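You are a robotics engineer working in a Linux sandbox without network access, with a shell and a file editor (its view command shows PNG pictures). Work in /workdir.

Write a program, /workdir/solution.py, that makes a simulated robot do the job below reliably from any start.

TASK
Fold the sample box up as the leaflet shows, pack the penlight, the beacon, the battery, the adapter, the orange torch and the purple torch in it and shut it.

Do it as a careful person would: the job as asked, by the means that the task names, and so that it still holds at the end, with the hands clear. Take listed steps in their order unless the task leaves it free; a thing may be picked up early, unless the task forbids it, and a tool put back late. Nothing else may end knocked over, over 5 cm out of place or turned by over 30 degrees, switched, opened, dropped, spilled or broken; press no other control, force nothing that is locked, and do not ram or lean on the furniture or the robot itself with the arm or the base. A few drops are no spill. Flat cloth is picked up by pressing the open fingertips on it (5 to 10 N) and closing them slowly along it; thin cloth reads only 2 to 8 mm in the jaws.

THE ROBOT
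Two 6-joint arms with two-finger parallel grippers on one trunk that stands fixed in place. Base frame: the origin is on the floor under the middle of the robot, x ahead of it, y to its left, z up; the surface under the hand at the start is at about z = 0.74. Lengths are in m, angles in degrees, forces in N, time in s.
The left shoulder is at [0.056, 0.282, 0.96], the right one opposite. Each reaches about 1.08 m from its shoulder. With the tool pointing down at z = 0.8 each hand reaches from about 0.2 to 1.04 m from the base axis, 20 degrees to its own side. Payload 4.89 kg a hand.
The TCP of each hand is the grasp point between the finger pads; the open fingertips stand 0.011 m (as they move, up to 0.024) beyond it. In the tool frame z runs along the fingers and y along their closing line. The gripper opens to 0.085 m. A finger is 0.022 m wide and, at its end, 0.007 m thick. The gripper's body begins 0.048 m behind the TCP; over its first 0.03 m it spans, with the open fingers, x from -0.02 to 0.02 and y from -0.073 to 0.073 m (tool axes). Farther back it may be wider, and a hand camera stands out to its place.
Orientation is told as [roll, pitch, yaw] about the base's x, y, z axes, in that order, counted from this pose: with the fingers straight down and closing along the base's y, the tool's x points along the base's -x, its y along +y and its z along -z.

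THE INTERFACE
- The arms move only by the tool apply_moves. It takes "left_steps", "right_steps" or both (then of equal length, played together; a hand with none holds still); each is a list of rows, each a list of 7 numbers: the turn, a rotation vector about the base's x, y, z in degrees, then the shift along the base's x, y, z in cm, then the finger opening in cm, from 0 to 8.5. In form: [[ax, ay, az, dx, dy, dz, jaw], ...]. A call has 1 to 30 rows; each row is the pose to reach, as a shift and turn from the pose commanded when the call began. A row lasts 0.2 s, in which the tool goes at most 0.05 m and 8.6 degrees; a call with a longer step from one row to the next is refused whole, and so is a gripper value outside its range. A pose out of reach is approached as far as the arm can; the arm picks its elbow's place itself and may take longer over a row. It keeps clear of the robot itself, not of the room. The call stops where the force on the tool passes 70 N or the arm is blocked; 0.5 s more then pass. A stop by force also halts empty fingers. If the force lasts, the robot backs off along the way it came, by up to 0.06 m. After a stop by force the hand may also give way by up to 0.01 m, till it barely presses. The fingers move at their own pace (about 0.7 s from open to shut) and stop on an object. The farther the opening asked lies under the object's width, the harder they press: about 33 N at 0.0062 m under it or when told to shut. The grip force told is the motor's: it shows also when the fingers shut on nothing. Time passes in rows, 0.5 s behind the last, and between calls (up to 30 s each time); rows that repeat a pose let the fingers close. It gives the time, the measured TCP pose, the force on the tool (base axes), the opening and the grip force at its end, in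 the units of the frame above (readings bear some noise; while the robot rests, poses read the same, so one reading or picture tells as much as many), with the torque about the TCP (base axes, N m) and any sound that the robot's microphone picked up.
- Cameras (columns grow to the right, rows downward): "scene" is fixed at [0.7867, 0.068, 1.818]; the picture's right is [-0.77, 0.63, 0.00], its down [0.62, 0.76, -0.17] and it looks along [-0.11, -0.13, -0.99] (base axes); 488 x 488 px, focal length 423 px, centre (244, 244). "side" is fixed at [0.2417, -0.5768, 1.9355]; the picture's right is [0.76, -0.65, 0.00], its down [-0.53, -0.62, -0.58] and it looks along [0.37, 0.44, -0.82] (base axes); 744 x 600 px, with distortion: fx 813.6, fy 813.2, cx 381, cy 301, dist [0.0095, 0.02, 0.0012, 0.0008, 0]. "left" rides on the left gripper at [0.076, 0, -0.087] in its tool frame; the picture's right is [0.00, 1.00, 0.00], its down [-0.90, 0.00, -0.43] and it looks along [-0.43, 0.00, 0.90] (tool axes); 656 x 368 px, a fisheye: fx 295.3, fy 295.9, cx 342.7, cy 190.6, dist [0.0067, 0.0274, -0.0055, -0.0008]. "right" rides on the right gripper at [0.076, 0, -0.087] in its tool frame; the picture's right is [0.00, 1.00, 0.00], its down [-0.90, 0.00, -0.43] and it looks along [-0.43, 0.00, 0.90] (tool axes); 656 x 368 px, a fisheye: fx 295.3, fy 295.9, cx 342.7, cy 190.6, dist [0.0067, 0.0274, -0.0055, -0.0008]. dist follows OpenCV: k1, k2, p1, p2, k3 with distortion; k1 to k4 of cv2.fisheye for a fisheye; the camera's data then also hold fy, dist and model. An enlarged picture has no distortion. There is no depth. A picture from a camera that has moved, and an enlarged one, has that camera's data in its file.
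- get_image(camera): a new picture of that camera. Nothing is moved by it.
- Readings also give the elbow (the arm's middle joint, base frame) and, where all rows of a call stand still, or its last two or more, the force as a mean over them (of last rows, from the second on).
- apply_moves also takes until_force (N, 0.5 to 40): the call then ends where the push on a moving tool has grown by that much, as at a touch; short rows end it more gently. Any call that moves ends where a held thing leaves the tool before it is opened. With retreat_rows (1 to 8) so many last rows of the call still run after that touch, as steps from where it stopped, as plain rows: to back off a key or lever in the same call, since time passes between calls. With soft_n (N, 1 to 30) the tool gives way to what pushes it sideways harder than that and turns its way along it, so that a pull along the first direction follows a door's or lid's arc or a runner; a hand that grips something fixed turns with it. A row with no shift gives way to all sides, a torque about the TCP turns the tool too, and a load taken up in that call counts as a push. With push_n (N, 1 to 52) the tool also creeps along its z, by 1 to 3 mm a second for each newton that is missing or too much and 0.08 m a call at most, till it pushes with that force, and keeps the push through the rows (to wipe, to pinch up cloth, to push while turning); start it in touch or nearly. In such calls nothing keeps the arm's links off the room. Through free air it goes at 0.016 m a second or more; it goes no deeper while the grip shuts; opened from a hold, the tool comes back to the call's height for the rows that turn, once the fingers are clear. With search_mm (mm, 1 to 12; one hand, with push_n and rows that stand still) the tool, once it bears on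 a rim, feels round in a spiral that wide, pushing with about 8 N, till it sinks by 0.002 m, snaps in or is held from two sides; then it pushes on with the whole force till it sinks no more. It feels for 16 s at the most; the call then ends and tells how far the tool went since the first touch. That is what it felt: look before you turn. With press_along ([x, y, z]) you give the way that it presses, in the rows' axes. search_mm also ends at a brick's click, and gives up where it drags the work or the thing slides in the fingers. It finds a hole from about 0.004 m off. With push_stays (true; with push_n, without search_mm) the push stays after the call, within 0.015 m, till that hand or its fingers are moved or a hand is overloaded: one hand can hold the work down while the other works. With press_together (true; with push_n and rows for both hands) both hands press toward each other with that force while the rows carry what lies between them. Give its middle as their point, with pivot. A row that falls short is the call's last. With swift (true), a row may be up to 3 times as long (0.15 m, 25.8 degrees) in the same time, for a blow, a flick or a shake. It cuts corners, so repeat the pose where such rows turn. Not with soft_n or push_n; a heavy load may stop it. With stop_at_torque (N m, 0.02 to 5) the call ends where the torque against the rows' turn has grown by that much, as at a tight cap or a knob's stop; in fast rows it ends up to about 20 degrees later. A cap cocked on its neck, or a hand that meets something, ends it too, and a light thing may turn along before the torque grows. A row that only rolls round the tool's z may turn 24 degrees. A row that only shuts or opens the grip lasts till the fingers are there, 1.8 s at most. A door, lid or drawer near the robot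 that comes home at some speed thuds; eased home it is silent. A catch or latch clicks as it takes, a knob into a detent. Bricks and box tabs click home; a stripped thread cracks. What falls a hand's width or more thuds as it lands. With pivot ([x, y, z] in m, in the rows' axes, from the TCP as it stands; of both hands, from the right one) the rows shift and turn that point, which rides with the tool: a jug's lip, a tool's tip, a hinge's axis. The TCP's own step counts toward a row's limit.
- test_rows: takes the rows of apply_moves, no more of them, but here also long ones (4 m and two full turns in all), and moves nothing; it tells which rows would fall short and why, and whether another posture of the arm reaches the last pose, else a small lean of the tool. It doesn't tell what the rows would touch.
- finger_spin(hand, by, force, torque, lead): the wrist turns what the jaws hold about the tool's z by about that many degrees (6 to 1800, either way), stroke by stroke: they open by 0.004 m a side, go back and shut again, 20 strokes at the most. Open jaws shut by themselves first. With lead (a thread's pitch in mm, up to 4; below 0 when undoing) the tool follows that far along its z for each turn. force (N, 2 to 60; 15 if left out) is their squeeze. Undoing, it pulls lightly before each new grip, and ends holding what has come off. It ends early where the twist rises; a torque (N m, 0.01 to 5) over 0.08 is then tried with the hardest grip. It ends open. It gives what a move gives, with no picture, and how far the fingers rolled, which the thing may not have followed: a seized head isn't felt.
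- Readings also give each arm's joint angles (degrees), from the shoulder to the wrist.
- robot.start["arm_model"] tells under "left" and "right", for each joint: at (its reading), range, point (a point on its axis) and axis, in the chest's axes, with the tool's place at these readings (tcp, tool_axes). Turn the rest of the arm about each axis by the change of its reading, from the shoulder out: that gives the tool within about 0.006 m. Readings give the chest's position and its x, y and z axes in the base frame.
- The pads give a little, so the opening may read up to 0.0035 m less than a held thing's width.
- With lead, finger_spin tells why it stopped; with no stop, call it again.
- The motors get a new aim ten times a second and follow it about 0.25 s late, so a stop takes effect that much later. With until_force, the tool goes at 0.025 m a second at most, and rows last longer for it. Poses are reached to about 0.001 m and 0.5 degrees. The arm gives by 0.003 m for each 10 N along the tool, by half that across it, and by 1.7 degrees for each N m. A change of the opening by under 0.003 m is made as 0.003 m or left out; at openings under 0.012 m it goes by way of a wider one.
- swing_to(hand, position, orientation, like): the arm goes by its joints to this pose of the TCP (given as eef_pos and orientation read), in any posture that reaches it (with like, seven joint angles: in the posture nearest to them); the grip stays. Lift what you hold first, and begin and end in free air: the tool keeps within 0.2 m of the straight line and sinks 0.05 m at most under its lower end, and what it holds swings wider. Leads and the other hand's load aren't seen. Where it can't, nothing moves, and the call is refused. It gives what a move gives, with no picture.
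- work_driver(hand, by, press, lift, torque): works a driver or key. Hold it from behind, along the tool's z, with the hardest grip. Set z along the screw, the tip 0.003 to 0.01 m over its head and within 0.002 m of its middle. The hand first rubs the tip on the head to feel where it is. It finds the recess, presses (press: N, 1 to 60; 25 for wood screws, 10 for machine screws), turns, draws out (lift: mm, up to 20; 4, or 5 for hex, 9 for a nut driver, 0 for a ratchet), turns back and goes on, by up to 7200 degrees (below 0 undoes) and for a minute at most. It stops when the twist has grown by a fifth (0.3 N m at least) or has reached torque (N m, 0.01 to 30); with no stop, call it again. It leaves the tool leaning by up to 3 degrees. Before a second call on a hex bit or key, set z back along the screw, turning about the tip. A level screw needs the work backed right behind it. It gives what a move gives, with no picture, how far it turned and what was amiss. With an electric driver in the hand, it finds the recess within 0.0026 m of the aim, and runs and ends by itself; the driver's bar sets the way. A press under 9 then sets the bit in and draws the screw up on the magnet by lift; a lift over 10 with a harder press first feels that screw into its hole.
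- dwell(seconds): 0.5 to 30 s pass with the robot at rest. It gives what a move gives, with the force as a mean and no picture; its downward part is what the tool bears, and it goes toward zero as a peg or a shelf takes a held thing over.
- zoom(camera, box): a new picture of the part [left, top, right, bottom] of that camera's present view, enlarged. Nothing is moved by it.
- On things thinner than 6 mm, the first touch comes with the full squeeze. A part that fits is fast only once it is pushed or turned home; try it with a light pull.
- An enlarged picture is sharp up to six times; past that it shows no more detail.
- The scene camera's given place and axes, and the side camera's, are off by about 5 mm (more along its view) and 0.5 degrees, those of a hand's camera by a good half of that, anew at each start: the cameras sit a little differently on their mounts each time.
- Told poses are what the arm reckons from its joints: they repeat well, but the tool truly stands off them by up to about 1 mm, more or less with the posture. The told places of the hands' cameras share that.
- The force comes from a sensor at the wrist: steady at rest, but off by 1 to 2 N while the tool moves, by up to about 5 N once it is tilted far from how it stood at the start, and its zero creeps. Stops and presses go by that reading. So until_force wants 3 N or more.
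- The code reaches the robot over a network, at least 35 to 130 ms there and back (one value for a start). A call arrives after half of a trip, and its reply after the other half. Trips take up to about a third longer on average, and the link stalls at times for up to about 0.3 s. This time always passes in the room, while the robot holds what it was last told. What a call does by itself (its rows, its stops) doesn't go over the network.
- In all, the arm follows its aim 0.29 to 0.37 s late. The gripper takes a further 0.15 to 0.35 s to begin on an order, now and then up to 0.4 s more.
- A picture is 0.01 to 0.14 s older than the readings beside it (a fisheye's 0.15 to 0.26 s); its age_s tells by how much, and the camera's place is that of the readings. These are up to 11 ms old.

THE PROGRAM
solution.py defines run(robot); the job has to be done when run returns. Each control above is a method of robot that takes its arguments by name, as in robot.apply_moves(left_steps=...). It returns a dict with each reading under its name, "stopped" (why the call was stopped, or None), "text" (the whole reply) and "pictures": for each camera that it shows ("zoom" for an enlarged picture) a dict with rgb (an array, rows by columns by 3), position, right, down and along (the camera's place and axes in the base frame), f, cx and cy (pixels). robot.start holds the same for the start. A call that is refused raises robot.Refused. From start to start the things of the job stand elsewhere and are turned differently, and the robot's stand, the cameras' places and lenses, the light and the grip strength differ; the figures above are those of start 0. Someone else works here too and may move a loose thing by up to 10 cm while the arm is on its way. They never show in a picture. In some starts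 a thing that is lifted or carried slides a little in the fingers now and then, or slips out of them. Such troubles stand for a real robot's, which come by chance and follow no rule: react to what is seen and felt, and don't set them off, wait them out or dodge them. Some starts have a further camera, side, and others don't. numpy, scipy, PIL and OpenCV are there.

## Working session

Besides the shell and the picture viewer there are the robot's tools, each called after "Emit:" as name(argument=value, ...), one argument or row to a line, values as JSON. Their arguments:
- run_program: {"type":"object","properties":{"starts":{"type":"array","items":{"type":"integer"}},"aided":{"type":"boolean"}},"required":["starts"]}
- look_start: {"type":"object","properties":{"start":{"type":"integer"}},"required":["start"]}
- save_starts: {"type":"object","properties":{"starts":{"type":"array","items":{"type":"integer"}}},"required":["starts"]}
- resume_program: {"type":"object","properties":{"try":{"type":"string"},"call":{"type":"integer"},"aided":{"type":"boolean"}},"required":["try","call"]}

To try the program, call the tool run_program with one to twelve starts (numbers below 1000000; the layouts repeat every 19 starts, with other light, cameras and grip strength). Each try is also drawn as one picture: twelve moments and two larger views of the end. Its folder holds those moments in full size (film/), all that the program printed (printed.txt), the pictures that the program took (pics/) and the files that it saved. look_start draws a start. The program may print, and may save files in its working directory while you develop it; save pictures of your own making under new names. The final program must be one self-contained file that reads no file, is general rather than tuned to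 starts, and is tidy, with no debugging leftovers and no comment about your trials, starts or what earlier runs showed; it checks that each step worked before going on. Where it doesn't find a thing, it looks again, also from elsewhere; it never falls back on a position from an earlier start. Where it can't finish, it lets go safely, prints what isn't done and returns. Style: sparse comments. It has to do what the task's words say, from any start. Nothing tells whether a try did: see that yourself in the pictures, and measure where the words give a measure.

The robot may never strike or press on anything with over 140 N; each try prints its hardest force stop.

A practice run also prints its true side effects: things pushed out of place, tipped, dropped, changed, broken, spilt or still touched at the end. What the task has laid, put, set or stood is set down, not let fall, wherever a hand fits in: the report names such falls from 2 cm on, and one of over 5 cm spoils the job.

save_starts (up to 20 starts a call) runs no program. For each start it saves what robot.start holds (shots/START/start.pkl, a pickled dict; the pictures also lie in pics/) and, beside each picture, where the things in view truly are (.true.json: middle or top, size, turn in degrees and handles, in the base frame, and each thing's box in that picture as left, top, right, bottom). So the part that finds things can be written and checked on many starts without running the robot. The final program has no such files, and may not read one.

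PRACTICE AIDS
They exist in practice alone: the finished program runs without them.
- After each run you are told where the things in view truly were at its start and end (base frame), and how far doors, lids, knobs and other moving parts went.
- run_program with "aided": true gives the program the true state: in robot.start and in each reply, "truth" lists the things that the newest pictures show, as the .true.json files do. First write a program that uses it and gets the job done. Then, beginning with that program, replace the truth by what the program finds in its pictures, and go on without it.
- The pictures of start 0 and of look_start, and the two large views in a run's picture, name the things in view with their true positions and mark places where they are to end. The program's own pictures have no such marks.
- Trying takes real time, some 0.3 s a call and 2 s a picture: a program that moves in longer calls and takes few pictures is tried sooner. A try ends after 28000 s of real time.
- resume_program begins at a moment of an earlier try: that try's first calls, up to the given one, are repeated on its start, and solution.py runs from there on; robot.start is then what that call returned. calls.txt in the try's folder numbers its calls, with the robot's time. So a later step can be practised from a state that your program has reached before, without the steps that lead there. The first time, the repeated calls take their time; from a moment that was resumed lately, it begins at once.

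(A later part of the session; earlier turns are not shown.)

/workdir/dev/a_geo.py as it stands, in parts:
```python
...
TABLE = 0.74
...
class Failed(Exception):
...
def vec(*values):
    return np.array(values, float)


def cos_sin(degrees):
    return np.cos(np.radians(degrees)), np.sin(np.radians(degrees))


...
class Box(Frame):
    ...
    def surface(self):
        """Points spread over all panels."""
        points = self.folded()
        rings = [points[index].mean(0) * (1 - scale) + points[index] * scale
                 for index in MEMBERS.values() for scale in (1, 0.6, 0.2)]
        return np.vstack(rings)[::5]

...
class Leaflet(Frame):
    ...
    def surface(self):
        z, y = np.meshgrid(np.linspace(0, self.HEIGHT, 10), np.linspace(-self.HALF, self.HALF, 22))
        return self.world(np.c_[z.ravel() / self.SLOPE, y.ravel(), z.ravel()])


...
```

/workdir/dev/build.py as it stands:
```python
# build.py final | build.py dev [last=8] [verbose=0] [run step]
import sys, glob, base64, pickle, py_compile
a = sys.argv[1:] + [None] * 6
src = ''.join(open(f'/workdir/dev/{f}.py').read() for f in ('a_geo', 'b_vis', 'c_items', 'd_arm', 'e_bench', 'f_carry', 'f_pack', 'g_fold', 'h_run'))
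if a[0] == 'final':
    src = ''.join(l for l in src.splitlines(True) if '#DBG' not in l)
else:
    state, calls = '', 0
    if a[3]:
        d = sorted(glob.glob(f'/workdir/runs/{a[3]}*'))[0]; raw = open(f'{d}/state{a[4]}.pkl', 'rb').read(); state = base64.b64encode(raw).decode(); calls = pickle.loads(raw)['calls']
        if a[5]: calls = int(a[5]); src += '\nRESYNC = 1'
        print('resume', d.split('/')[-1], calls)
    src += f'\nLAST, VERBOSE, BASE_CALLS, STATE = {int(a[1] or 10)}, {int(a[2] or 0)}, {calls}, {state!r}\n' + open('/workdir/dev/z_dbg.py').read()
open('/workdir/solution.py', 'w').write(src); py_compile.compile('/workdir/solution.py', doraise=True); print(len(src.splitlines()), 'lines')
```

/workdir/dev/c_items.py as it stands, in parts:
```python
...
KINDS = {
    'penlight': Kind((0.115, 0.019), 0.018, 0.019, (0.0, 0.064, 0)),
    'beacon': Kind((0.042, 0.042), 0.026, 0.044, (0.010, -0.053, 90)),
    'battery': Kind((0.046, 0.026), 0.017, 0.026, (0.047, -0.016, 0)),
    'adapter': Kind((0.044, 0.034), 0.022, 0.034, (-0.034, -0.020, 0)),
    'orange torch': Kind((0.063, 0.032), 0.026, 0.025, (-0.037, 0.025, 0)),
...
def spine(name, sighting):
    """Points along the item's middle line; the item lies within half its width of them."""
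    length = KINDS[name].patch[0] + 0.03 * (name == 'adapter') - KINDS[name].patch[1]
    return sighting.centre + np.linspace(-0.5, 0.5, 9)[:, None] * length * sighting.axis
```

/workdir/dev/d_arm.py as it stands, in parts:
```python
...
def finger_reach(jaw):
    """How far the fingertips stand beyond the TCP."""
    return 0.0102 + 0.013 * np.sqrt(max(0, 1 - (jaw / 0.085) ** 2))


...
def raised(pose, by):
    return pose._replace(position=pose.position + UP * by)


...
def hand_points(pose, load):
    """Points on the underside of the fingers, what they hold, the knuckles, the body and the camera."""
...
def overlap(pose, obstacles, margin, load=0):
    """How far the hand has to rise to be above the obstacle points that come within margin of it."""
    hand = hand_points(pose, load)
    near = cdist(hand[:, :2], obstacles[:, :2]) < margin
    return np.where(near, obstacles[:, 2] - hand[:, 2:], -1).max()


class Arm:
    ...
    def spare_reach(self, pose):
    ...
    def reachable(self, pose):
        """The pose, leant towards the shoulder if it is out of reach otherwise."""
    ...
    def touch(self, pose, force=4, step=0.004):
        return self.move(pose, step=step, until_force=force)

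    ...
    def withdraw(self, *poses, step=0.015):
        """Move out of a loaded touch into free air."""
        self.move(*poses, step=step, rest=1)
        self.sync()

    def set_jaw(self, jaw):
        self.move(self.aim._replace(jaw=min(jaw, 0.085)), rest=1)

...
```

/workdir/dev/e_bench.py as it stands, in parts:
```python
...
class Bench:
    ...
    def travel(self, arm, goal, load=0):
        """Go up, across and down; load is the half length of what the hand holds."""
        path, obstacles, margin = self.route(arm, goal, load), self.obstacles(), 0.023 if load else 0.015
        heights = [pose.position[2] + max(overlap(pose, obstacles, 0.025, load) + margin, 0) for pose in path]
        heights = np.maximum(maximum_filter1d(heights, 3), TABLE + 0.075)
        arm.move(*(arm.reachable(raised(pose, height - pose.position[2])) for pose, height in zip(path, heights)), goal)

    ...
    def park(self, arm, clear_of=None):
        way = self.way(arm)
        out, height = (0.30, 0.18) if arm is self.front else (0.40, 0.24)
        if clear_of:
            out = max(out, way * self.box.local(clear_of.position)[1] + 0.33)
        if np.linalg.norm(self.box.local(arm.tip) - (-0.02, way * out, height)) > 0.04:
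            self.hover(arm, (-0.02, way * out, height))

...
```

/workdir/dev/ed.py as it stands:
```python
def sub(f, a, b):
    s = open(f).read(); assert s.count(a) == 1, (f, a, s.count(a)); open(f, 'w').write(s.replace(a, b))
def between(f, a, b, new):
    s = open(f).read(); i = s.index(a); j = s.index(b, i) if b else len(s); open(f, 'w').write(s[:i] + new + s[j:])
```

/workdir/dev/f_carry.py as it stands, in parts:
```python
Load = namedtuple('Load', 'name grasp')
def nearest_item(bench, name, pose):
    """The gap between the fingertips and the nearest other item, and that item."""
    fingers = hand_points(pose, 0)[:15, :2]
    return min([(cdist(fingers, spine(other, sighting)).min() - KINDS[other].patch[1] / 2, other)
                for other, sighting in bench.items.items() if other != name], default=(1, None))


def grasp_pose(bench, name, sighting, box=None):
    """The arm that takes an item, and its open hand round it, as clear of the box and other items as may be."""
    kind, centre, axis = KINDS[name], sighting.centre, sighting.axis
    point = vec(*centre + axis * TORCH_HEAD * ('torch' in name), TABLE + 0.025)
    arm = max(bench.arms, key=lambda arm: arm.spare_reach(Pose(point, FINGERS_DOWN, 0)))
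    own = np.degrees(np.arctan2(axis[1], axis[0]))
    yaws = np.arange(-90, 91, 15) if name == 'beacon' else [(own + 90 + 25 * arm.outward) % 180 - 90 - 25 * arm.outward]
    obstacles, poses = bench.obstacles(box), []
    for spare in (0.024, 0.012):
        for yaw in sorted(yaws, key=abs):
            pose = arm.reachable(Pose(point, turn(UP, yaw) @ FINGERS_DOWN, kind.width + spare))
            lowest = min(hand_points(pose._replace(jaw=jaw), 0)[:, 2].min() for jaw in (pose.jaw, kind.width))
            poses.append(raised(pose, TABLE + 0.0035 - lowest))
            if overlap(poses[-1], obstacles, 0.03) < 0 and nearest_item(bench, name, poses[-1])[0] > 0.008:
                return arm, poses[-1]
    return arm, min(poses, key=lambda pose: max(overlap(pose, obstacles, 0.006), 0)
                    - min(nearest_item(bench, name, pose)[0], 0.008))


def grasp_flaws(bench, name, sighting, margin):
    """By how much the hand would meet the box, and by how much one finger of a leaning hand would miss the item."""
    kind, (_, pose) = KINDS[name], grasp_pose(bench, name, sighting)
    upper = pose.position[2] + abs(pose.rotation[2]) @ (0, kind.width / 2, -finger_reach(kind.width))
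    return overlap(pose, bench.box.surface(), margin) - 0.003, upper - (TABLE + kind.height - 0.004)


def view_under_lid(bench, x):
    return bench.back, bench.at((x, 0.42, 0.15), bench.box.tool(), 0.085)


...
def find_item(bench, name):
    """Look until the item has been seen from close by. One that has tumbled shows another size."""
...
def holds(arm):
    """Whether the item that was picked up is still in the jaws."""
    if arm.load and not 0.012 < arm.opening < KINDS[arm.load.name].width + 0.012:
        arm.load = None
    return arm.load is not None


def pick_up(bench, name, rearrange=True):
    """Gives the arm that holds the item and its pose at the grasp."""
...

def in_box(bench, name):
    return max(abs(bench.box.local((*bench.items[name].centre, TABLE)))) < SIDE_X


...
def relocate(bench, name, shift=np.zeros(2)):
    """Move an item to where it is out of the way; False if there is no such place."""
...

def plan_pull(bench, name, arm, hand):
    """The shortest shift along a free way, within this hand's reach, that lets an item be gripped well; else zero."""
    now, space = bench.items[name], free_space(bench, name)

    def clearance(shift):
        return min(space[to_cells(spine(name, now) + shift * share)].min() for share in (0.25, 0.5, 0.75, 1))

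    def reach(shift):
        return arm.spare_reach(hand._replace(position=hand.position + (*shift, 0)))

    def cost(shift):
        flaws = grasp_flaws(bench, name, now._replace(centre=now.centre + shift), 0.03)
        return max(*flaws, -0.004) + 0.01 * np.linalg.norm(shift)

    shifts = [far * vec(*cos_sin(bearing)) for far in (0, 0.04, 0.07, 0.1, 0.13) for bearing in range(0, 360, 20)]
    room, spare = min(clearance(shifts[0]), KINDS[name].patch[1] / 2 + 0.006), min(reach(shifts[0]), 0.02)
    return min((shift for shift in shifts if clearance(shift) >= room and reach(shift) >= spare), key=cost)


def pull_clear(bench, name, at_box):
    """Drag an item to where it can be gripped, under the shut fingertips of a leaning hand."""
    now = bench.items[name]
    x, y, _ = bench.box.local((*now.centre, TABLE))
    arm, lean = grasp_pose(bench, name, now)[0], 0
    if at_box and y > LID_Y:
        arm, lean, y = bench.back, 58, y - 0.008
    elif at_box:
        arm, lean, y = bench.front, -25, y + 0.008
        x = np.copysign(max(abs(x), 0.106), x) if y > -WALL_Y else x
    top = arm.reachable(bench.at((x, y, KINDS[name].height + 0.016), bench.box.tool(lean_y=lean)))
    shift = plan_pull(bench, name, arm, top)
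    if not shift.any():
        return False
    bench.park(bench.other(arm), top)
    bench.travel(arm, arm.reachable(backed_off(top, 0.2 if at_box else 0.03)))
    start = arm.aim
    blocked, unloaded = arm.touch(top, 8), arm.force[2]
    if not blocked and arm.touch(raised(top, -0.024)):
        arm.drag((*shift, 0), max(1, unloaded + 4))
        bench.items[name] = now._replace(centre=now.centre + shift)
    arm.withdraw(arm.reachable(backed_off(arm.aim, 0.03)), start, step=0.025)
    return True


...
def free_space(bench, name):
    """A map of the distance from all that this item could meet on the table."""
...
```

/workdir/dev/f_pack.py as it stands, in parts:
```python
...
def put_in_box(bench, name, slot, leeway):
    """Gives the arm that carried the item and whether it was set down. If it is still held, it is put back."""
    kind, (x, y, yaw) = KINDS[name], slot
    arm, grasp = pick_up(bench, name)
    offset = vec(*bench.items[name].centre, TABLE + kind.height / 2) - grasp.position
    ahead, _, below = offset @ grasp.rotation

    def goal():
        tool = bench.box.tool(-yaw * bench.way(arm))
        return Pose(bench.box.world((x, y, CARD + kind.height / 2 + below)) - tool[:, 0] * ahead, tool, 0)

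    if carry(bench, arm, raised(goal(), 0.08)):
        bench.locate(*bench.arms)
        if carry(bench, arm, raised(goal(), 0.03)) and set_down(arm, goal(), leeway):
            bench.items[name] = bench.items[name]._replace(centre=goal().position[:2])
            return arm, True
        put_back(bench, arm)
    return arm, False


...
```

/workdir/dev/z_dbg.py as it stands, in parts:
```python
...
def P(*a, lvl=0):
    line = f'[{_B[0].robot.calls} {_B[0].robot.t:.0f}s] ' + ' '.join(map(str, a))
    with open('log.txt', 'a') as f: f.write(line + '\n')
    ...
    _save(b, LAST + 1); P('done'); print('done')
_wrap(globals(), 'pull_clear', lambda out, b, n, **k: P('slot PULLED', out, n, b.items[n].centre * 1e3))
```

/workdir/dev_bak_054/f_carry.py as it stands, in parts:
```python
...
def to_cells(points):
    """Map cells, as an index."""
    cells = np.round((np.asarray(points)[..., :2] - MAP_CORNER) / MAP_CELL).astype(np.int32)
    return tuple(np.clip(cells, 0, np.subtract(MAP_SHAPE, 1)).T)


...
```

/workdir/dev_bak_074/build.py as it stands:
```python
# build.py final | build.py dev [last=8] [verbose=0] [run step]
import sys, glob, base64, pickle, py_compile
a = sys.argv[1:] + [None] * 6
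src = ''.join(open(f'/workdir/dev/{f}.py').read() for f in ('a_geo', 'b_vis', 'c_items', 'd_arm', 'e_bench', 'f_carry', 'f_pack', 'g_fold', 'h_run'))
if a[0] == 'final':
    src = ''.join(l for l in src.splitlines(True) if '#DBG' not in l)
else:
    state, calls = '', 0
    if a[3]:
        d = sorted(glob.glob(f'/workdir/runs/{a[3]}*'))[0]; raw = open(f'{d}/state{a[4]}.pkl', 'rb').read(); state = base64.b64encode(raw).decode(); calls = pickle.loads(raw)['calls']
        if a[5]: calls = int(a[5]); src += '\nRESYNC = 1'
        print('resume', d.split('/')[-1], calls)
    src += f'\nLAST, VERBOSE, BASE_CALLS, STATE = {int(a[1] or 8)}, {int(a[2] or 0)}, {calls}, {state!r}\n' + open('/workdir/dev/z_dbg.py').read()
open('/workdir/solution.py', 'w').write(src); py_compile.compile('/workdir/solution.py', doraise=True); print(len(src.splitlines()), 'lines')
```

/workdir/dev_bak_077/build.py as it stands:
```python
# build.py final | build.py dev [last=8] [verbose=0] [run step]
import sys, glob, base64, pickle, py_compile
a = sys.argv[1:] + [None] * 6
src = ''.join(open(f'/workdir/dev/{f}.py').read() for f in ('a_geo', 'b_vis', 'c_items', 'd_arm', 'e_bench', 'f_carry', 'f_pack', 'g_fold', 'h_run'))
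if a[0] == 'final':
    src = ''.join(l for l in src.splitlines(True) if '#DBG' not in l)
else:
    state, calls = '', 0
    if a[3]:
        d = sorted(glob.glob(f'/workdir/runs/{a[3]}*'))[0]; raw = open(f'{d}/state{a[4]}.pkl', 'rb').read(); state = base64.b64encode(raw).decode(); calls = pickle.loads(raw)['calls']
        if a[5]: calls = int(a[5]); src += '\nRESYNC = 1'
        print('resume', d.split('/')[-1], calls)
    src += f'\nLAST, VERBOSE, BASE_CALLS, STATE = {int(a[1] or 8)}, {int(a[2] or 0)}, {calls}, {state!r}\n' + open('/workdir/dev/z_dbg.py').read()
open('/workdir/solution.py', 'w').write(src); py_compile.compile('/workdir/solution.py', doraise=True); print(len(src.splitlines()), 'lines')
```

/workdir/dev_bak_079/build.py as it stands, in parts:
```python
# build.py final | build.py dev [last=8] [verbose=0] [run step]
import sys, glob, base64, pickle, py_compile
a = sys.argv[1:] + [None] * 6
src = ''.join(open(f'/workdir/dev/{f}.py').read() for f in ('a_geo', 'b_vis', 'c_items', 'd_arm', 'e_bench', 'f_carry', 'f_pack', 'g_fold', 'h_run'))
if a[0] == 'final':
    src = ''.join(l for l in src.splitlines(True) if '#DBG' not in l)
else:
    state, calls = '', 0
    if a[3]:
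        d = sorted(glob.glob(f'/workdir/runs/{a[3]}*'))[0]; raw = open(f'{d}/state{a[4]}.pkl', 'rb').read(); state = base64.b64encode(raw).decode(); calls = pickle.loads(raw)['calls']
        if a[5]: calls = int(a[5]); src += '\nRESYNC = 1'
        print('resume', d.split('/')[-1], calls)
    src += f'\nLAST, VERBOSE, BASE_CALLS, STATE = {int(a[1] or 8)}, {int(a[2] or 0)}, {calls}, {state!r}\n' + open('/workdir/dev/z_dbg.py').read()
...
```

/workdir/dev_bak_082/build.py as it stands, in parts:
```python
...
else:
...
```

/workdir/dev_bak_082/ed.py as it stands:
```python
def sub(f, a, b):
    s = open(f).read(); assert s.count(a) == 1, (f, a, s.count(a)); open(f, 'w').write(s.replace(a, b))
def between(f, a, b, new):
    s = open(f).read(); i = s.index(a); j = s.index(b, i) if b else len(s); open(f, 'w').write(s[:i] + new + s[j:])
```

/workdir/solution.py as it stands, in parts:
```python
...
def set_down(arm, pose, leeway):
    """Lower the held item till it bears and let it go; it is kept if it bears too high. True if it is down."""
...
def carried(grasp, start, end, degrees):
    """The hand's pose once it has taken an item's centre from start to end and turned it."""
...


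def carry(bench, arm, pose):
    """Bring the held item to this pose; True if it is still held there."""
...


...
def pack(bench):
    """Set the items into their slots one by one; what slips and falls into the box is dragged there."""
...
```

```bash
cd /workdir/runs/085_start86; cut -c1-200 log.txt | awk -F'[][ ]' '$2>=452' | head -130
```

```text
[452 909s]   mv l 10 tip [132.2 181.6 129.6] f [ 0.1 -0.2  0.5] j50
[454 910s] found battery [892.1 102.2] err [ 3.1 -5.8] size [45.3 28.3] slant 0.35 doubt 0.7
[455 914s]   mv l 12 tip [136.3 339.7 140. ] f [ 0.4 -0.2 -1.2] j0
[456 920s]   mv l 30 tip [135.6 237.8  75.9] f [ 1.1  1.7 -2.5] j0 until_force
[457 925s]   mv l 20 tip [135.  169.8  33.9] f [ 1.2  1.  -1.6] j0 until_force
[458 927s]   mv l 7 tip [134.8 169.8  23.1] f [ 1.9  1.4 -1.6] j0 until_force
[459 928s]   mv l 5 tip [135.  169.8  23. ] f [1.2 1.  2.5] j0 push_n press_along
[460 931s]   mv l 9 tip [147.9 207.3  23.3] f [ 1.4 -0.7  2.4] j0 push_n press_along
[461 934s]   mv l 9 tip [135.7 340.  137.3] f [ 1.2  0.2 -2.2] j0
[461 934s] slot PULLED True battery [912.1 136.8]
[462 938s]   mv l 12 tip [147.6 215.4 128.4] f [-0.9  0.4  0.5] j50
[464 939s] found battery [913.1 139. ] err [ 4.1 -5. ] size [45.4 28. ] slant 0.33 doubt 0.6
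[465 943s]   mv l 11 tip [151.7 379.1 138.1] f [ 1.8 -0.  -2. ] j0
[466 950s]   mv l 30 tip [149.4 277.9  74.2] f [ 1.3  1.5 -2.4] j0 until_force
[467 955s]   mv l 20 tip [148.3 209.9  32.6] f [ 1.5  0.3 -1. ] j0 until_force
[468 956s]   mv l 7 tip [148.1 209.9  23.3] f [ 1.4  0.1 -0.4] j0 until_force
[469 958s]   mv l 5 tip [148.2 210.   23.2] f [ 0.7 -0.1  3.4] j0 push_n press_along
[470 963s]   mv l 21 tip [150.2 110.9  22.8] f [-0.5  3.6  4.6] j0 push_n press_along
[471 966s]   mv l 14 tip [150.8 380.3 137.9] f [ 0.9 -0.  -2.8] j0
[471 966s] slot PULLED True battery [895.7  40.6]
[472 970s]   mv l 12 tip [151.8 117.1 129.3] f [ 0.7 -0.3  0.5] j50
[474 971s] found battery [895.8  41.6] err [ 3.8 -6.4] size [43.5 28.3] slant 0.36 doubt 2.5
[474 971s] slot PULLED False battery [895.8  41.6]
[475 973s]   mv l 5 tip [149.8 118.5  35.6] f [ 0.5 -0.2  0.6] j50
[476 975s]   mv l 8 tip [149.9 118.7   5.5] f [0.1 0.3 0.6] j50 until_force
[477 977s]   mv l 2 tip [150.4 119.1   3. ] f [-0.8  0.4  0.6] j26
[477 977s] picked battery left w26.4
[478 978s]   mv r 4 tip [ -20.1 -347.   179.4] f [-0.2  1.4 -0.5] j0
[479 980s] STOP stopped in row 5 (left hand): the held thing left the tool; the commanded pose is now the measured one [125.3  57.3  97.4]
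[479 980s]   mv l 9 tip [125.9  57.3  74.2] f [-0.9 -0.3  0.3] j0
[480 982s]   mv l 6 tip [ 46.5 -16.4  86.4] f [ 0.2 -0.3  0.3] j0
[481 983s]   mv r 4 tip [ -20.5 -300.6  179. ] f [-0.2  0.6 -0.4] j0
[482 985s]   mv l 4 tip [ 11.9 -29.9 159.8] f [-0.2  0.5 -0.3] j0
[484 986s] locate [725.9 -46.5 -11.1] err [ 1.9 -0.2] m185 c1 top=90/88 back=35/37 lid=1/nan flap=43/nan nbe=96/93 nw=99/nan fbe=95/95 fw=90/nan
[485 988s]   mv l 5 tip [ 80.5  20.3 160.2] f [-1.1 -1.2  0.8] j0
[487 989s] locate [725.1 -46.2 -11.5] err [1.1 0. ] m138 c4 top=90/88 back=36/37 lid=0/nan flap=43/nan nbe=96/93 nw=99/nan fbe=95/95 fw=91/92
[487 989s] survey pebe
[488 993s]   mv l 9 tip [151.6 120.  130.1] f [-0.5 -0.6 -0.2] j50
[491 996s]   mv l 5 tip [184.7  83.4 130.6] f [-1.3 -0.2 -1.7] j50
[494 1002s]   mv l 18 tip [-250.5  404.5  290.7] f [ 0.1  0.6 -0.1] j85
[497 1007s]   mv l 9 tip [-20.1 399.3 240.8] f [-0.   0.6 -0.3] j0
[498 1009s]   mv r 6 tip [ -91.6 -380.7  289.3] f [ 0.1  0.7 -1.1] j85
[501 1013s]   mv r 6 tip [ -20.  -300.2  179.6] f [-0.5  0.9  0. ] j0
[502 1016s]   mv l 12 tip [-191.   110.7  289.8] f [ 0.1  0.  -0.2] j85
[505 1021s]   mv l 12 tip [-20.  399.8 240.4] f [-0.8 -1.1  0. ] j0
[506 1024s]   mv r 10 tip [-151.2  -85.9  289.1] f [-0.3  0.5 -1.1] j85
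[509 1029s]   mv r 10 tip [ -20.4 -301.4  178.9] f [-0.9  1.3 -0.2] j0
[510 1030s]   mv l 4 tip [-74.3 440.3 290.2] f [-0.1 -0.1  0.6] j85
[513 1034s]   mv l 4 tip [-19.9 399.9 240. ] f [-0.9  0.1 -0.4] j0
[514 1036s]   mv r 6 tip [  84.  -344.8  288.4] f [-0.6  1.  -0.5] j85
[517 1040s]   mv r 6 tip [ -20.5 -300.4  179.8] f [-0.8  0.8 -0.4] j0
[518 1043s]   mv l 10 tip [-14.1 145.7 290.4] f [-1.   0.1 -0.2] j85
[521 1048s]   mv l 11 tip [190.5  89.3 130.5] f [-0.4 -0.4  0.5] j50
[524 1052s]   mv l 13 tip [-20.2 400.  240.6] f [-0.2 -0.5  0.2] j0
[525 1055s]   mv r 10 tip [ 24.7 -50.4 289.2] f [-0.7  0.8 -1.2] j85
[528 1060s]   mv r 10 tip [ -19.9 -300.7  179.1] f [-0.7  0.4 -0.6] j0
[529 1062s]   mv l 5 tip [  0.  420.2 150.7] f [-0.3 -0.2  0.3] j85
[531 1063s] found battery [916.9   0.9] err [  5.9 -15.1] size [65.6 39.7] slant 0.44 doubt 12.1
[532 1066s]   mv l 5 tip [-19.6 399.7 241. ] f [ 0.2 -0.5 -0.8] j0
[533 1070s]   mv r 14 tip [191.1  62.1 129. ] f [-1.2  0.7 -0.3] j46
[535 1071s] found adapter [918.7 -24.9] err [11.7  5.1] size [44.6 33.9] slant 0.43 doubt 0.1
[536 1073s]   mv r 5 tip [187.5  60.4  35.7] f [-1.4  0.4  0. ] j46
[537 1074s]   mv r 8 tip [187.   60.5  18.3] f [-1.5  0.8  0.3] j46 until_force
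[538 1076s]   mv r 5 tip [187.   60.4  68.5] f [-1.   0.9 -0.5] j46
[539 1078s]   mv r 4 tip [188.3  60.7 128.7] f [-1.2  1.5 -0.5] j46
[541 1079s] found adapter [920.3 -30.1] err [12.3  2.9] size [44.6 32.1] slant 0.44 doubt 1.9
[542 1081s]   mv r 5 tip [191.   56.   35.9] f [-0.8  0.8  0.1] j46
[543 1082s]   mv r 8 tip [190.6  55.8  17.9] f [-0.8  0.3  1.3] j46 until_force
[544 1084s]   mv r 5 tip [190.8  56.4  68.3] f [-0.9  1.6 -1.2] j46
[545 1086s]   mv r 4 tip [191.   56.6 128.9] f [-1.4  1.  -0.5] j46
[547 1087s] found adapter [920.2 -28.6] err [12.2  4.4] size [44.6 33.7] slant 0.44 doubt 0.3
[548 1089s]   mv r 5 tip [190.1  57.3  35.2] f [-1.1  0.1 -0.4] j46
[549 1091s]   mv r 8 tip [189.8  57.6  18.2] f [-1.3  0.5  1.2] j46 until_force
[550 1092s]   mv r 5 tip [190.6  57.7  67.9] f [-1.1  0.8 -0.6] j46
[551 1094s]   mv r 4 tip [190.7  58.4 128.7] f [-0.9  1.  -0.4] j46
[553 1095s] found adapter [919.8 -28.6] err [11.8  4.4] size [44.8 33.9] slant 0.44 doubt 0.1
[554 1097s]   mv r 5 tip [189.7  57.6  36. ] f [-1.6  1.4 -0.4] j46
[555 1099s]   mv r 8 tip [189.5  57.4  18.1] f [-1.   1.4  1. ] j46 until_force
[556 1100s]   mv r 5 tip [189.6  57.6  67.9] f [-0.3  0.6 -0.8] j46
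[557 1102s]   mv r 4 tip [190.3  58.3 129.3] f [-1.5  1.1 -0.1] j46
[559 1103s] found adapter [920.  -28.5] err [12.   4.5] size [44.  33.5] slant 0.44 doubt 0.5
[560 1105s]   mv r 5 tip [189.7  58.2  36.3] f [-1.3  0.4  0. ] j46
[561 1107s]   mv r 8 tip [189.4  57.5  18. ] f [-1.3  0.4  1.1] j46 until_force
[562 1108s]   mv r 5 tip [190.   58.   68.1] f [-0.7  1.1 -0.4] j46
[562 1108s] FAILED the adapter could not be picked up ['pack:1201', 'put_in_box:1149', 'g:1663', 'pick_up:880', 'g:1663', 'relocate:935', 'g:1663', 'pick_up:892']
[564 1111s]   mv l 6 tip [-20.2 399.7 310.7] f [ 0.  -0.2 -0.3] j0
[566 1114s]   mv r 6 tip [181.9  51.7 137.1] f [-0.6  1.  -0.6] j46
[567 1116s]   mv l 4 tip [-19.3 400.1 239.7] f [ 0.6 -0.2  0.5] j0
[568 1119s]   mv r 14 tip [ -20.5 -300.   180.3] f [-0.7  1.4 -0.8] j0
[572 1122s] locate [725.1 -45.9 -11.4] err [1.1 0.3] m572 c0 top=90/88 back=37/nan lid=-0/-1 flap=43/44 nbe=96/nan nw=100/94 fbe=95/nan fw=94/92
[573 1124s]   mv r 10 tip [ 11.8 -29.6 160.1] f [-0.7  0.7 -0.7] j0
[575 1126s] locate [726.2 -46.1 -10.9] err [2.2 0.4] m195 c1 top=90/88 back=35/nan lid=1/nan flap=43/44 nbe=96/nan nw=100/nan fbe=98/nan fw=91/nan
[576 1127s]   mv r 5 tip [ 79.2  20.3 159.8] f [-1.2  0.7 -1. ] j0
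[578 1128s] locate [725.2 -45.5 -11.3] err [1.1 0.8] m137 c3 top=90/88 back=35/37 lid=0/nan flap=43/44 nbe=96/nan nw=100/nan fbe=99/95 fw=91/92
[578 1128s] survey pebe
[579 1132s]   mv r 12 tip [ -20.  -299.6  179.8] f [-0.4  1.3 -0.9] j0
[580 1136s]   mv l 13 tip [176.3  95.5 130. ] f [-0.5  0.2 -0.1] j50
[582 1137s] found battery [914.3  10.3] err [ 3.3 -5.7] size [46.2 27.7] slant 0.43 doubt 0.0
[583 1139s]   mv l 5 tip [178.   91.2  38.6] f [-1.  -0.3  0. ] j50
[584 1141s]   mv l 8 tip [178.   91.1   8.8] f [ 0.1 -0.1  0.6] j50 until_force
[585 1143s]   mv l 2 tip [178.2  91.    7.2] f [-0.  -0.3  1. ] j26
[585 1143s] picked battery left w26.4
[586 1144s]   mv r 4 tip [ -20.5 -346.5  179.9] f [-1.2  1.  -0.4] j0
[587 1147s]   mv l 10 tip [ 49.3 -16.2  89. ] f [ 0.5  0.1 -0.5] j26
[591 1149s] locate [725.1 -46.  -11.2] err [1.1 0.2] m228 c1 top=90/88 back=39/37 lid=-0/nan flap=43/nan nbe=96/93 nw=100/nan fbe=99/95 fw=94/nan
[592 1151s]   mv l 4 tip [ 49.7 -17.   39.3] f [-0.8 -0.2  0.2] j26
[593 1153s]   mv l 8 tip [ 49.7 -17.   18.3] f [-0.3 -0.3 -0.2] j26 until_force
[594 1154s]   mv l 3 tip [ 49.3 -15.8  11.1] f [-1.5 -0.1  6.4] j26 until_force
[595 1156s]   mv l 2 tip [ 49.3 -15.8  11.8] f [-0.1 -0.   0.8] j35
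[596 1158s]   mv l 4 tip [ 48.9 -15.5  68.5] f [-0.3 -0.4 -0.7] j35
[596 1158s] set it True dz -1.1 w35.2
[597 1159s]   mv r 4 tip [ -21.  -300.   179.8] f [-0.2  0.6 -1.1] j0
[598 1161s]   mv l 6 tip [ 11.7 -30.6 159.6] f [-0.9  1.  -0.2] j0
[600 1162s] locate [725.8 -46.6 -11.2] err [ 1.8 -0.2] m179 c1 top=90/88 back=36/37 lid=0/nan flap=43/nan nbe=96/93 nw=101/nan fbe=99/95 fw=91/nan
[601 1164s]   mv l 5 tip [ 79.6  20.1 159.6] f [-0.6 -0.4  0.4] j0
[603 1165s] locate [725.2 -46.2 -11.5] err [1.2 0.1] m137 c4 top=90/88 back=36/37 lid=-0/nan flap=43/nan nbe=96/93 nw=101/nan fbe=99/95 fw=92/92
[603 1165s] survey pebeba bat[ 40 -15  11]
[604 1168s]   mv l 14 tip [-20.3 400.1 240. ] f [-0.2 -0.   0.1] j0
[605 1173s]   mv r 14 tip [189.3  50.2 130.6] f [-1.9  0.8 -0.1] j58
[607 1174s] found adapter [920.  -28.1] err [12.   4.9] size [44.3 33.9] slant 0.46 doubt 0.1
[608 1176s]   mv r 5 tip [188.8  58.7  37.1] f [-1.7  1.4 -0.7] j58
[609 1178s]   mv r 8 tip [188.2  58.    7.6] f [-0.8  0.9 -0.1] j58 until_force
[610 1180s]   mv r 2 tip [188.5  58.    5.1] f [-0.7  1.2 -0.1] j34
[610 1180s] picked adapter right w33.9
[611 1182s]   mv r 10 tip [-33.9 -21.3  88. ] f [-0.7  1.2 -1.1] j34
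[615 1184s] locate [725.4 -45.8 -11.3] err [1.3 0.5] m517 c0 top=90/88 back=38/nan lid=-1/nan flap=43/nan nbe=96/93 nw=102/nan fbe=99/nan fw=93/nan
[616 1186s]   mv r 4 tip [-33.9 -21.2  37.6] f [-1.1  0.8 -1. ] j34
[617 1188s]   mv r 8 tip [-33.  -20.4   9.6] f [-0.6  0.6  0.2] j34 until_force
[618 1190s]   mv r 2 tip [-33.1 -20.5  10.3] f [-0.5  0.7 -0.2] j43
[619 1191s]   mv r 4 tip [-33.4 -20.9  70.1] f [-0.5  1.2 -0.8] j43
```

```bash
cd /workdir/dev
grep -c "relocated" /workdir/runs/08[2]*/log.txt; for d in /workdir/runs/082* /workdir/runs/077* /workdir/runs/072*; do awk '/== 9 packing|== 7 pack|packing/{p=1} p&&/relocated/{print FILENAME, $0}' $d/log.txt; done; grep -n "rearrange\|nearest_item" *.py | grep -v "^[a-z][0-9]"
```

```text
/workdir/runs/082_start70/log.txt:0
/workdir/runs/082_start71/log.txt:0
/workdir/runs/082_start72/log.txt:1
/workdir/runs/082_start73/log.txt:1
/workdir/runs/082_start74/log.txt:1
/workdir/runs/082_start75/log.txt:0
/workdir/runs/082_start76/log.txt:4
/workdir/runs/082_start80/log.txt:1
/workdir/runs/082_start81/log.txt:2
/workdir/runs/082_start84/log.txt:0
/workdir/runs/082_start86/log.txt:1
/workdir/runs/082_start88/log.txt:2
f_carry.py:6:def nearest_item(bench, name, pose):
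f_carry.py:26:            if overlap(poses[-1], obstacles, 0.03) < 0 and nearest_item(bench, name, poses[-1])[0] > 0.008:
f_carry.py:29:                    - min(nearest_item(bench, name, pose)[0], 0.008))
f_carry.py:92:def pick_up(bench, name, rearrange=True):
f_carry.py:100:        gap, neighbour = nearest_item(bench, name, pose)
f_carry.py:101:        if rearrange and gap < 0.002 and not in_box(bench, neighbour) and relocate(bench, neighbour):
f_carry.py:102:            rearrange = False
f_carry.py:156:    arm, grasp = pick_up(bench, name, rearrange=False)
```

```bash
cd /workdir/dev; cat > /tmp/p.py <<'EOF'
from ed import *
between('f_carry.py', 'def nearest_item(', 'def grasp_pose(', '''def finger_gap(bench, name, pose):
    """The gap between the fingertips and the nearest other item."""
    fingers = hand_points(pose, 0)[:15, :2]
    return min([cdist(fingers, spine(other, sighting)).min() - KINDS[other].patch[1] / 2
                for other, sighting in bench.items.items() if other != name], default=1)


''')
sub('f_carry.py', "nearest_item(bench, name, poses[-1])[0] > 0.008", "finger_gap(bench, name, poses[-1]) > 0.008")
sub('f_carry.py', "min(nearest_item(bench, name, pose)[0], 0.008))", "min(finger_gap(bench, name, pose), 0.008))")
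between('f_carry.py', 'def grasp_flaws(', 'def view_under_lid(', '''def grasp_flaws(bench, name, sighting, margin):
    """By how much the hand would meet the box or another item, and a finger of a leaning hand miss this one."""
    kind, (_, pose) = KINDS[name], grasp_pose(bench, name, sighting)
    upper = pose.position[2] + abs(pose.rotation[2]) @ (0, kind.width / 2, -finger_reach(kind.width))
    return (overlap(pose, bench.box.surface(), margin) - 0.003, margin / 4 - finger_gap(bench, name, pose),
            upper - (TABLE + kind.height - 0.004))


''')
between('f_carry.py', 'def pick_up(', 'def in_box(', '''def pick_up(bench, name):
    """Gives the arm that holds the item and its pose at the grasp."""
    misses = 0
    for _ in range(7):
        sighting = find_item(bench, name)
        flaws, stuck = grasp_flaws(bench, name, sighting, 0.008), misses > 1
        if (max(flaws) > 0 or stuck) and not in_box(bench, name) and pull_clear(bench, name, flaws[0] > 0, stuck):
            misses = 0
            continue
        arm, pose = grasp_pose(bench, name, sighting)
        bench.park(bench.other(arm), pose)
        bench.travel(arm, arm.reachable(raised(pose, 0.03)))
        if not arm.touch(pose, 6) or arm.position[2] < pose.position[2] + 0.005:
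            arm.set_jaw(0)
            arm.load = Load(name, arm.aim)
            if holds(arm):
                return arm, arm.aim
            arm.set_jaw(pose.jaw)
        arm.withdraw(arm.reachable(raised(arm.aim, 0.05)))
        misses += 1
    raise Failed(f'the {name} could not be picked up')


''')
sub('f_carry.py', "pick_up(bench, name, rearrange=False)", "pick_up(bench, name)")
between('f_carry.py', 'def plan_pull(', 'def pull_clear(', '''def plan_pull(bench, name, arm, hand, stuck):
    """The shortest shift along a free way, in this hand's reach, that lets an item be gripped well; zero if none helps.
    An item that is stuck for no known reason is shifted in any case, to where it has most room."""
    now, space = bench.items[name], free_space(bench, name)

    def clearance(shift, shares=(0.25, 0.5, 0.75, 1)):
        return min(space[to_cells(spine(name, now) + shift * share)].min() for share in shares)

    def reach(shift):
        return arm.spare_reach(hand._replace(position=hand.position + (*shift, 0)))

    def cost(shift):
        flaws = grasp_flaws(bench, name, now._replace(centre=now.centre + shift), 0.03)
        crowding = stuck * (0.1 * (not shift.any()) - 0.1 * min(clearance(shift, [1]), 0.06))
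        return max(*flaws, -0.004) + 0.01 * np.linalg.norm(shift) + crowding

    shifts = [far * vec(*cos_sin(bearing)) for far in (0, 0.04, 0.07, 0.1, 0.13) for bearing in range(0, 360, 20)]
    room, spare = min(clearance(shifts[0]), KINDS[name].patch[1] / 2 + 0.006), min(reach(shifts[0]), 0.02)
    return min((shift for shift in shifts if clearance(shift) >= room and reach(shift) >= spare), key=cost)


''')
sub('f_carry.py', "def pull_clear(bench, name, at_box):", "def pull_clear(bench, name, at_box, stuck):")
sub('f_carry.py', "plan_pull(bench, name, arm, top)", "plan_pull(bench, name, arm, top, stuck)")
sub('z_dbg.py', "lambda out, b, n, **k: P('slot PULLED', out, n,", "lambda out, b, n, *a: P('slot PULLED', out, a, n,")
EOF
PYTHONPATH=. python3 /tmp/p.py; python3 build.py dev 9 1 085_start86 9 487
```

```text
resume 085_start86 487
1745 lines
```

Emit:
resume_program(
  try="085_start86",
  call=487,
  aided=true,
)

```text
start 86: the program ran to its end; ended at 1165 s after 118 calls; force stops 0; side effects: none; picture: runs/086_start86/film.png
truly, at the start (base frame, m): sample box middle [0.75, -0.064, 0.741], turned -11.0 degrees; penlight middle [0.787, 0.436, 0.749], turned 111.0 degrees; sample box inside top [0.75, -0.063, 0.743], turned -11.0 degrees; beacon middle [0.677, 0.442, 0.753], turned -161.0 degrees; battery middle [0.908, 0.336, 0.748], turned 71.0 degrees; adapter middle [0.953, 0.0, 0.751], turned -143.0 degrees; torch middle [0.6, -0.267, 0.751], turned -11.0 degrees; torch middle [0.71, -0.289, 0.751], turned -16.0 degrees; sample box left lid wing middle [0.693, 0.181, 0.741], turned to 0.0 degrees (shut 90.0, open 0.0); sample box left front ear middle [0.619, -0.159, 0.741], turned to -0.0 degrees (shut 90.0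, open 0.0); sample box lid flap middle [0.812, 0.264, 0.741], turned to 0.0 degrees (shut 90.0, open 0.0); sample box lid middle [0.792, 0.159, 0.741], turned to 0.0 degrees (shut 90.0, open 0.0); sample box left back ear middle [0.662, 0.07, 0.741], turned to 0.0 degrees (shut 90.0, open 0.0); sample box inner wall middle [0.718, -0.233, 0.741], turned to 0.0 degrees (shut 90.0, open 0.0); sample box wall top middle [0.723, -0.206, 0.741], turned to -0.0 degrees (shut 90.0, open 0.0); sample box front wall middle [0.728, -0.179, 0.741], turned to -0.0 degrees (shut 90.0, open 0.0)
truly, at the end (base frame, m): sample box middle [0.724, -0.046, 0.741], turned -11.0 degrees; penlight middle [0.734, 0.019, 0.752], turned 169.0 degrees; sample box inside top [0.724, -0.044, 0.743], turned -11.0 degrees; beacon middle [0.726, -0.097, 0.756], turned 98.0 degrees; battery middle [0.762, -0.072, 0.751], turned 167.0 degrees; adapter middle [0.675, -0.058, 0.754], turned 169.0 degrees; torch middle [0.69, -0.012, 0.754], turned -10.0 degrees; torch middle [0.762, -0.028, 0.754], turned -9.0 degrees; sample box right side middle [0.809, -0.062, 0.766], turned to 89.9 degrees (shut 90.0, open 0.0); sample box lid flap middle [0.777, 0.223, 0.893], turned to 43.7 degrees (shut 90.0, open 0.0); sample box right back ear middle [0.798, 0.027, 0.766], turned to 95.1 degrees (shut 90.0, open 0.0); sample box wall top middle [0.707, -0.132, 0.791], turned to 87.8 degrees (shut 90.0, open 0.0); sample box right lid wing middle [0.841, 0.127, 0.84], turned to 91.7 degrees (shut 90.0, open 0.0); sample box inner wall middle [0.707, -0.129, 0.767], turned to 91.4 degrees (shut 90.0, open 0.0); sample box back wall middle [0.745, 0.064, 0.756], turned to 37.4 degrees (shut 90.0, open 0.0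); sample box front wall middle [0.706, -0.136, 0.766], turned to 89.4 degrees (shut 90.0, open 0.0)
truly, parts that move: sample box left lid wing turns from 90 (shut) to 0 (open) degrees: 0 at the start, 0 to 93.8 on the way, 93.8 at the end; sample box left front ear turns from 90 (shut) to 0 (open) degrees: -0 at the start, -0 to 89.6 on the way, 89.6 at the end; sample box lid flap turns from 90 (shut) to 0 (open) degrees: 0 at the start, 0 to 43.8 on the way, 43.7 at the end; sample box lid turns from 90 (shut) to 0 (open) degrees: 0 at the start, -1.2 to 0 on the way, -1.2 at the end; sample box left back ear turns from 90 (shut) to 0 (open) degrees: 0 at the start, 0 to 92.6 on the way, 92.6 at the end; sample box inner wall turns from 90 (shut) to 0 (open) degrees: 0 at the start, 0 to 91.4 on the way, 91.4 at the end; sample box wall top turns from 90 (shut) to 0 (open) degrees: -0 at the start, -0 to 87.8 on the way, 87.8 at the end; sample box front wall turns from 90 (shut) to 0 (open) degrees: -0 at the start, -0 to 89.4 on the way, 89.4 at the end
done
```

```bash
cd /workdir/runs/086_start86; grep -v "  mv\|locate" log.txt | cut -c1-200; ls pics | tail -60 | tr '\n' ' '
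```

```text
[487 990s] == 9 packing
[498 1003s] survey pebe bea[ 11 -50  16] pen[-4 64 12]
[500 1010s] heard: thud
[505 1016s] found battery [783.3 350.8] err [ 6.3 -1.2] size [45.8 28.3] slant 0.35 doubt 0.2
[508 1021s] picked battery left w25.9
[518 1037s] set it True dz -0.2 w34.7
[525 1045s] survey pebeba bat[ 41 -16  11]
[545 1084s] found adapter [909.2  -5.9] err [9.2 8.1] size [45.  33.8] slant 0.43 doubt 0.2
[548 1090s] picked adapter right w33.9
[557 1102s] set it True dz 1.9 w42.9
[563 1108s] survey pebebaa ada[-47 -22  14]
[566 1113s] found orange torch [ 604.4 -267. ] err [ 4.4 -0. ] size [67.2 30.7] slant 0.35 doubt 1.3
[569 1118s] picked orange torch right w25.9
[578 1130s] set it True dz -1.2 w34.7
[584 1136s] survey pebebaao tor[-42  26  14]
[587 1141s] found purple torch [ 719.5 -318.5] err [4.5 0.5] size [69.4 31.9] slant 0.34 doubt 0.1
[590 1147s] picked purple torch right w25.9
[599 1160s] set it True dz -0.2 w34.7
[605 1165s] survey pebebaaopu tor[33 24 14]
[605 1165s] extents pen[-3.4  0.9 60.  57. ] bea[  2.8   2.5  33.  -70.5] bat[ -1.   -2.6  67.5 -31.5] ada[ -4.5  -2.1  58.5 -37.5] ora[-4.3  2.1 72.  13.5] pur[-1.8 -0.1 69.  10.5]
[605 1165s] done
543_left.json 543_left.png 546_left.json 546_left.png 548_right.json 548_right.png 551_right.json 551_right.png 554_right.json 554_right.png 558_left.json 558_left.png 561_left.json 561_left.png 569_left.json 569_left.png 571_right.json 571_right.png 579_left.json 579_left.png 582_left.json 582_left.png 586_right.json 586_right.png 590_left.json 590_left.png 594_right.json 594_right.png 598_left.json 598_left.png 603_right.json 603_right.png 609_left.json 609_left.png 611_right.json 611_right.png 618_right.json 618_right.png 621_right.json 621_right.png 624_right.json 624_right.png 630_left.json 630_left.png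 632_right.json 632_right.png 639_right.json 639_right.png 643_right.json 643_right.png 646_right.json 646_right.png 652_left.json 652_left.png 654_right.json 654_right.png 661_right.json 661_right.png 664_right.json 664_right.png 
```

```bash
cd /workdir/runs/085_start86; wc -l calls.txt; sed -n '474,492p' calls.txt | cut -c1-160; cd ../086_start86; sed -n '484,502p' calls.txt | cut -c1-160; head -30 log.txt | cut -c1-150
```

```text
667 calls.txt
474 971.2 s get_image
475 973.0 s apply_moves
476 975.4 s apply_moves
477 977.0 s apply_moves
478 978.5 s apply_moves
479 980.1 s apply_moves
480 982.0 s apply_moves
481 983.4 s apply_moves
482 984.9 s apply_moves
483 986.0 s dwell
484 986.0 s get_image
485 987.9 s apply_moves
486 989.0 s dwell
487 989.1 s get_image
488 993.3 s apply_moves
489 994.3 s dwell
490 994.4 s get_image
491 996.2 s apply_moves
492 997.3 s dwell
484 986.8 s get_image
485 988.6 s apply_moves
486 989.6 s dwell
487 989.7 s get_image
488 993.8 s apply_moves
489 994.8 s dwell
490 994.9 s get_image
491 996.0 s dwell
492 996.0 s get_image
493 999.0 s apply_moves
494 1000.1 s dwell
495 1000.1 s get_image
496 1001.9 s apply_moves
497 1003.0 s dwell
498 1003.0 s get_image
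499 1006.2 s apply_moves
500 1009.9 s apply_moves
501 1010.9 s dwell
502 1011.0 s get_image
[487 990s] == 9 packing
[488 994s]   mv l 16 tip [-20.5 400.  240.8] f [-1.  -0.7 -0.6] j26
[492 996s] locate [724.9 -46.3 -11.4] err [ 1.  -0.1] m481 c0 top=90/88 back=36/nan lid=0/-1 flap=43/44 nbe=96/nan nw=97/94 fbe=94/nan fw=94/92
[493 999s]   mv r 10 tip [ 12.3 -30.1 159.6] f [-0.9  0.5 -0.4] j0
[495 1000s] locate [726.  -46.1 -10.9] err [1.9 0.3] m191 c3 top=90/88 back=35/nan lid=2/nan flap=43/44 nbe=96/nan nw=99/nan fbe=95/nan fw=91/nan
[496 1002s]   mv r 5 tip [ 79.4  19.6 160. ] f [-0.2  0.8 -1.1] j0
[498 1003s] locate [725.1 -45.5 -11.3] err [1.  0.7] m133 c2 top=90/88 back=35/37 lid=0/nan flap=43/44 nbe=96/nan nw=99/nan fbe=95/95 fw=91/92
[498 1003s] survey pebe bea[ 11 -50  16] pen[-4 64 12]
[499 1006s]   mv r 12 tip [ -20.1 -300.5  179.4] f [-0.6  1.3 -0.9] j0
[500 1010s] heard: thud
[500 1010s]   mv l 12 tip [104.3 407.9 129.1] f [-0.7 -0.2  0.3] j50
[503 1014s]   mv l 12 tip [-24.2 402.  128.4] f [-0.3  0.3 -0.6] j38
[505 1016s] found battery [783.3 350.8] err [ 6.3 -1.2] size [45.8 28.3] slant 0.35 doubt 0.2
[506 1017s]   mv l 5 tip [-20.7 399.9  34.7] f [-0.6 -0.1  0.7] j38
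[507 1020s]   mv l 8 tip [-20.7 399.9   3.6] f [ 0.9  0.2 -0.2] j38 until_force
[508 1021s]   mv l 2 tip [-20.7 399.8   3. ] f [1.2 0.  0.4] j26
[508 1021s] picked battery left w25.9
[509 1023s]   mv r 4 tip [ -20.1 -346.5  180.2] f [-0.2  1.5 -0.8] j0
[510 1028s]   mv l 22 tip [ 46.4 -16.4  86.4] f [-0.5 -0.2 -0.8] j26
[514 1030s] locate [725.1 -46.1 -11.2] err [1.1 0.2] m183 c0 top=90/88 back=37/37 lid=1/nan flap=43/nan nbe=96/93 nw=98/nan fbe=97/95 fw=92/nan
[515 1032s]   mv l 4 tip [ 46.4 -16.6  37.2] f [-0.1  0.4 -0.2] j26
[516 1034s]   mv l 8 tip [ 46.7 -16.7   6. ] f [-1.2 -1.   0.5] j26 until_force
[517 1036s]   mv l 2 tip [ 46.7 -16.7   6.6] f [-1.  -0.9  0.4] j35
[518 1037s]   mv l 4 tip [ 46.5 -16.5  66.8] f [-0.6 -0.5  0.4] j35
[518 1037s] set it True dz -0.2 w34.7
[519 1039s]   mv r 4 tip [ -20.4 -300.1  180. ] f [-0.6  0.8 -0.5] j0
[520 1040s]   mv l 6 tip [ 11.6 -30.  159.2] f [-0.2 -0.   0. ] j0
[522 1042s] locate [725.9 -46.5 -11.2] err [ 1.9 -0.1] m189 c0 top=90/88 back=35/37 lid=1/nan flap=43/nan nbe=96/93 nw=100/nan fbe=98/95 fw=91/nan
[523 1044s]   mv l 5 tip [ 79.8  20.4 159.4] f [-0.7 -0.9  0.4] j0
[525 1045s] locate [725.4 -46.1 -11.5] err [1.4 0.1] m141 c3 top=90/88 back=36/37 lid=-0/nan flap=43/nan nbe=96/93 nw=100/nan fbe=98/95 fw=92/92
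```

```bash
cd /workdir/dev; cat > inj1.py <<'EOF'
_plan = plan_pull
def _crowd(b, name, other):
    global plan_pull
    o = find_item(b, other); arm, grasp = pick_up(b, name); me = b.items[name]
    sp = free_space(b, name); half = KINDS[other].patch[1] / 2 + KINDS[name].patch[1] / 2
    deg = (np.degrees(np.arctan2(*o.axis[::-1]) - np.arctan2(*me.axis[::-1])) + 90) % 180 - 90
    n = max((vec(-o.axis[1], o.axis[0]) * s for s in (-1, 1)), key=lambda n: sp[to_cells(o.centre + n * (half + 0.03))])
    spot = o.centre + n * (half + 0.025)
    goal = carried(grasp, me.centre, spot, deg)
    if carry(b, arm, raised(goal, 0.03)) and set_down(arm, goal, 0.012):
        b.items[name] = me._replace(centre=spot, axis=o.axis)
        plan_pull = lambda *a: -n * 0.03
        pull_clear(b, name, False, False); plan_pull = _plan
    P('CROWDED', name, other)
def _pack(b):
    if not hasattr(b, 'done'):
        b.done = 1
        for pair in (('orange torch', 'purple torch'), ('beacon', 'penlight'), ('battery', 'adapter')): _crowd(b, *pair)
    pack(b)
STEPS = STEPS[:9] + (('packing', _pack, ()),) + STEPS[10:]
EOF
python3 build.py dev 9 0 082_start86 9; cat inj1.py >> ../solution.py
```

```text
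resume 082_start86 299
1744 lines
```

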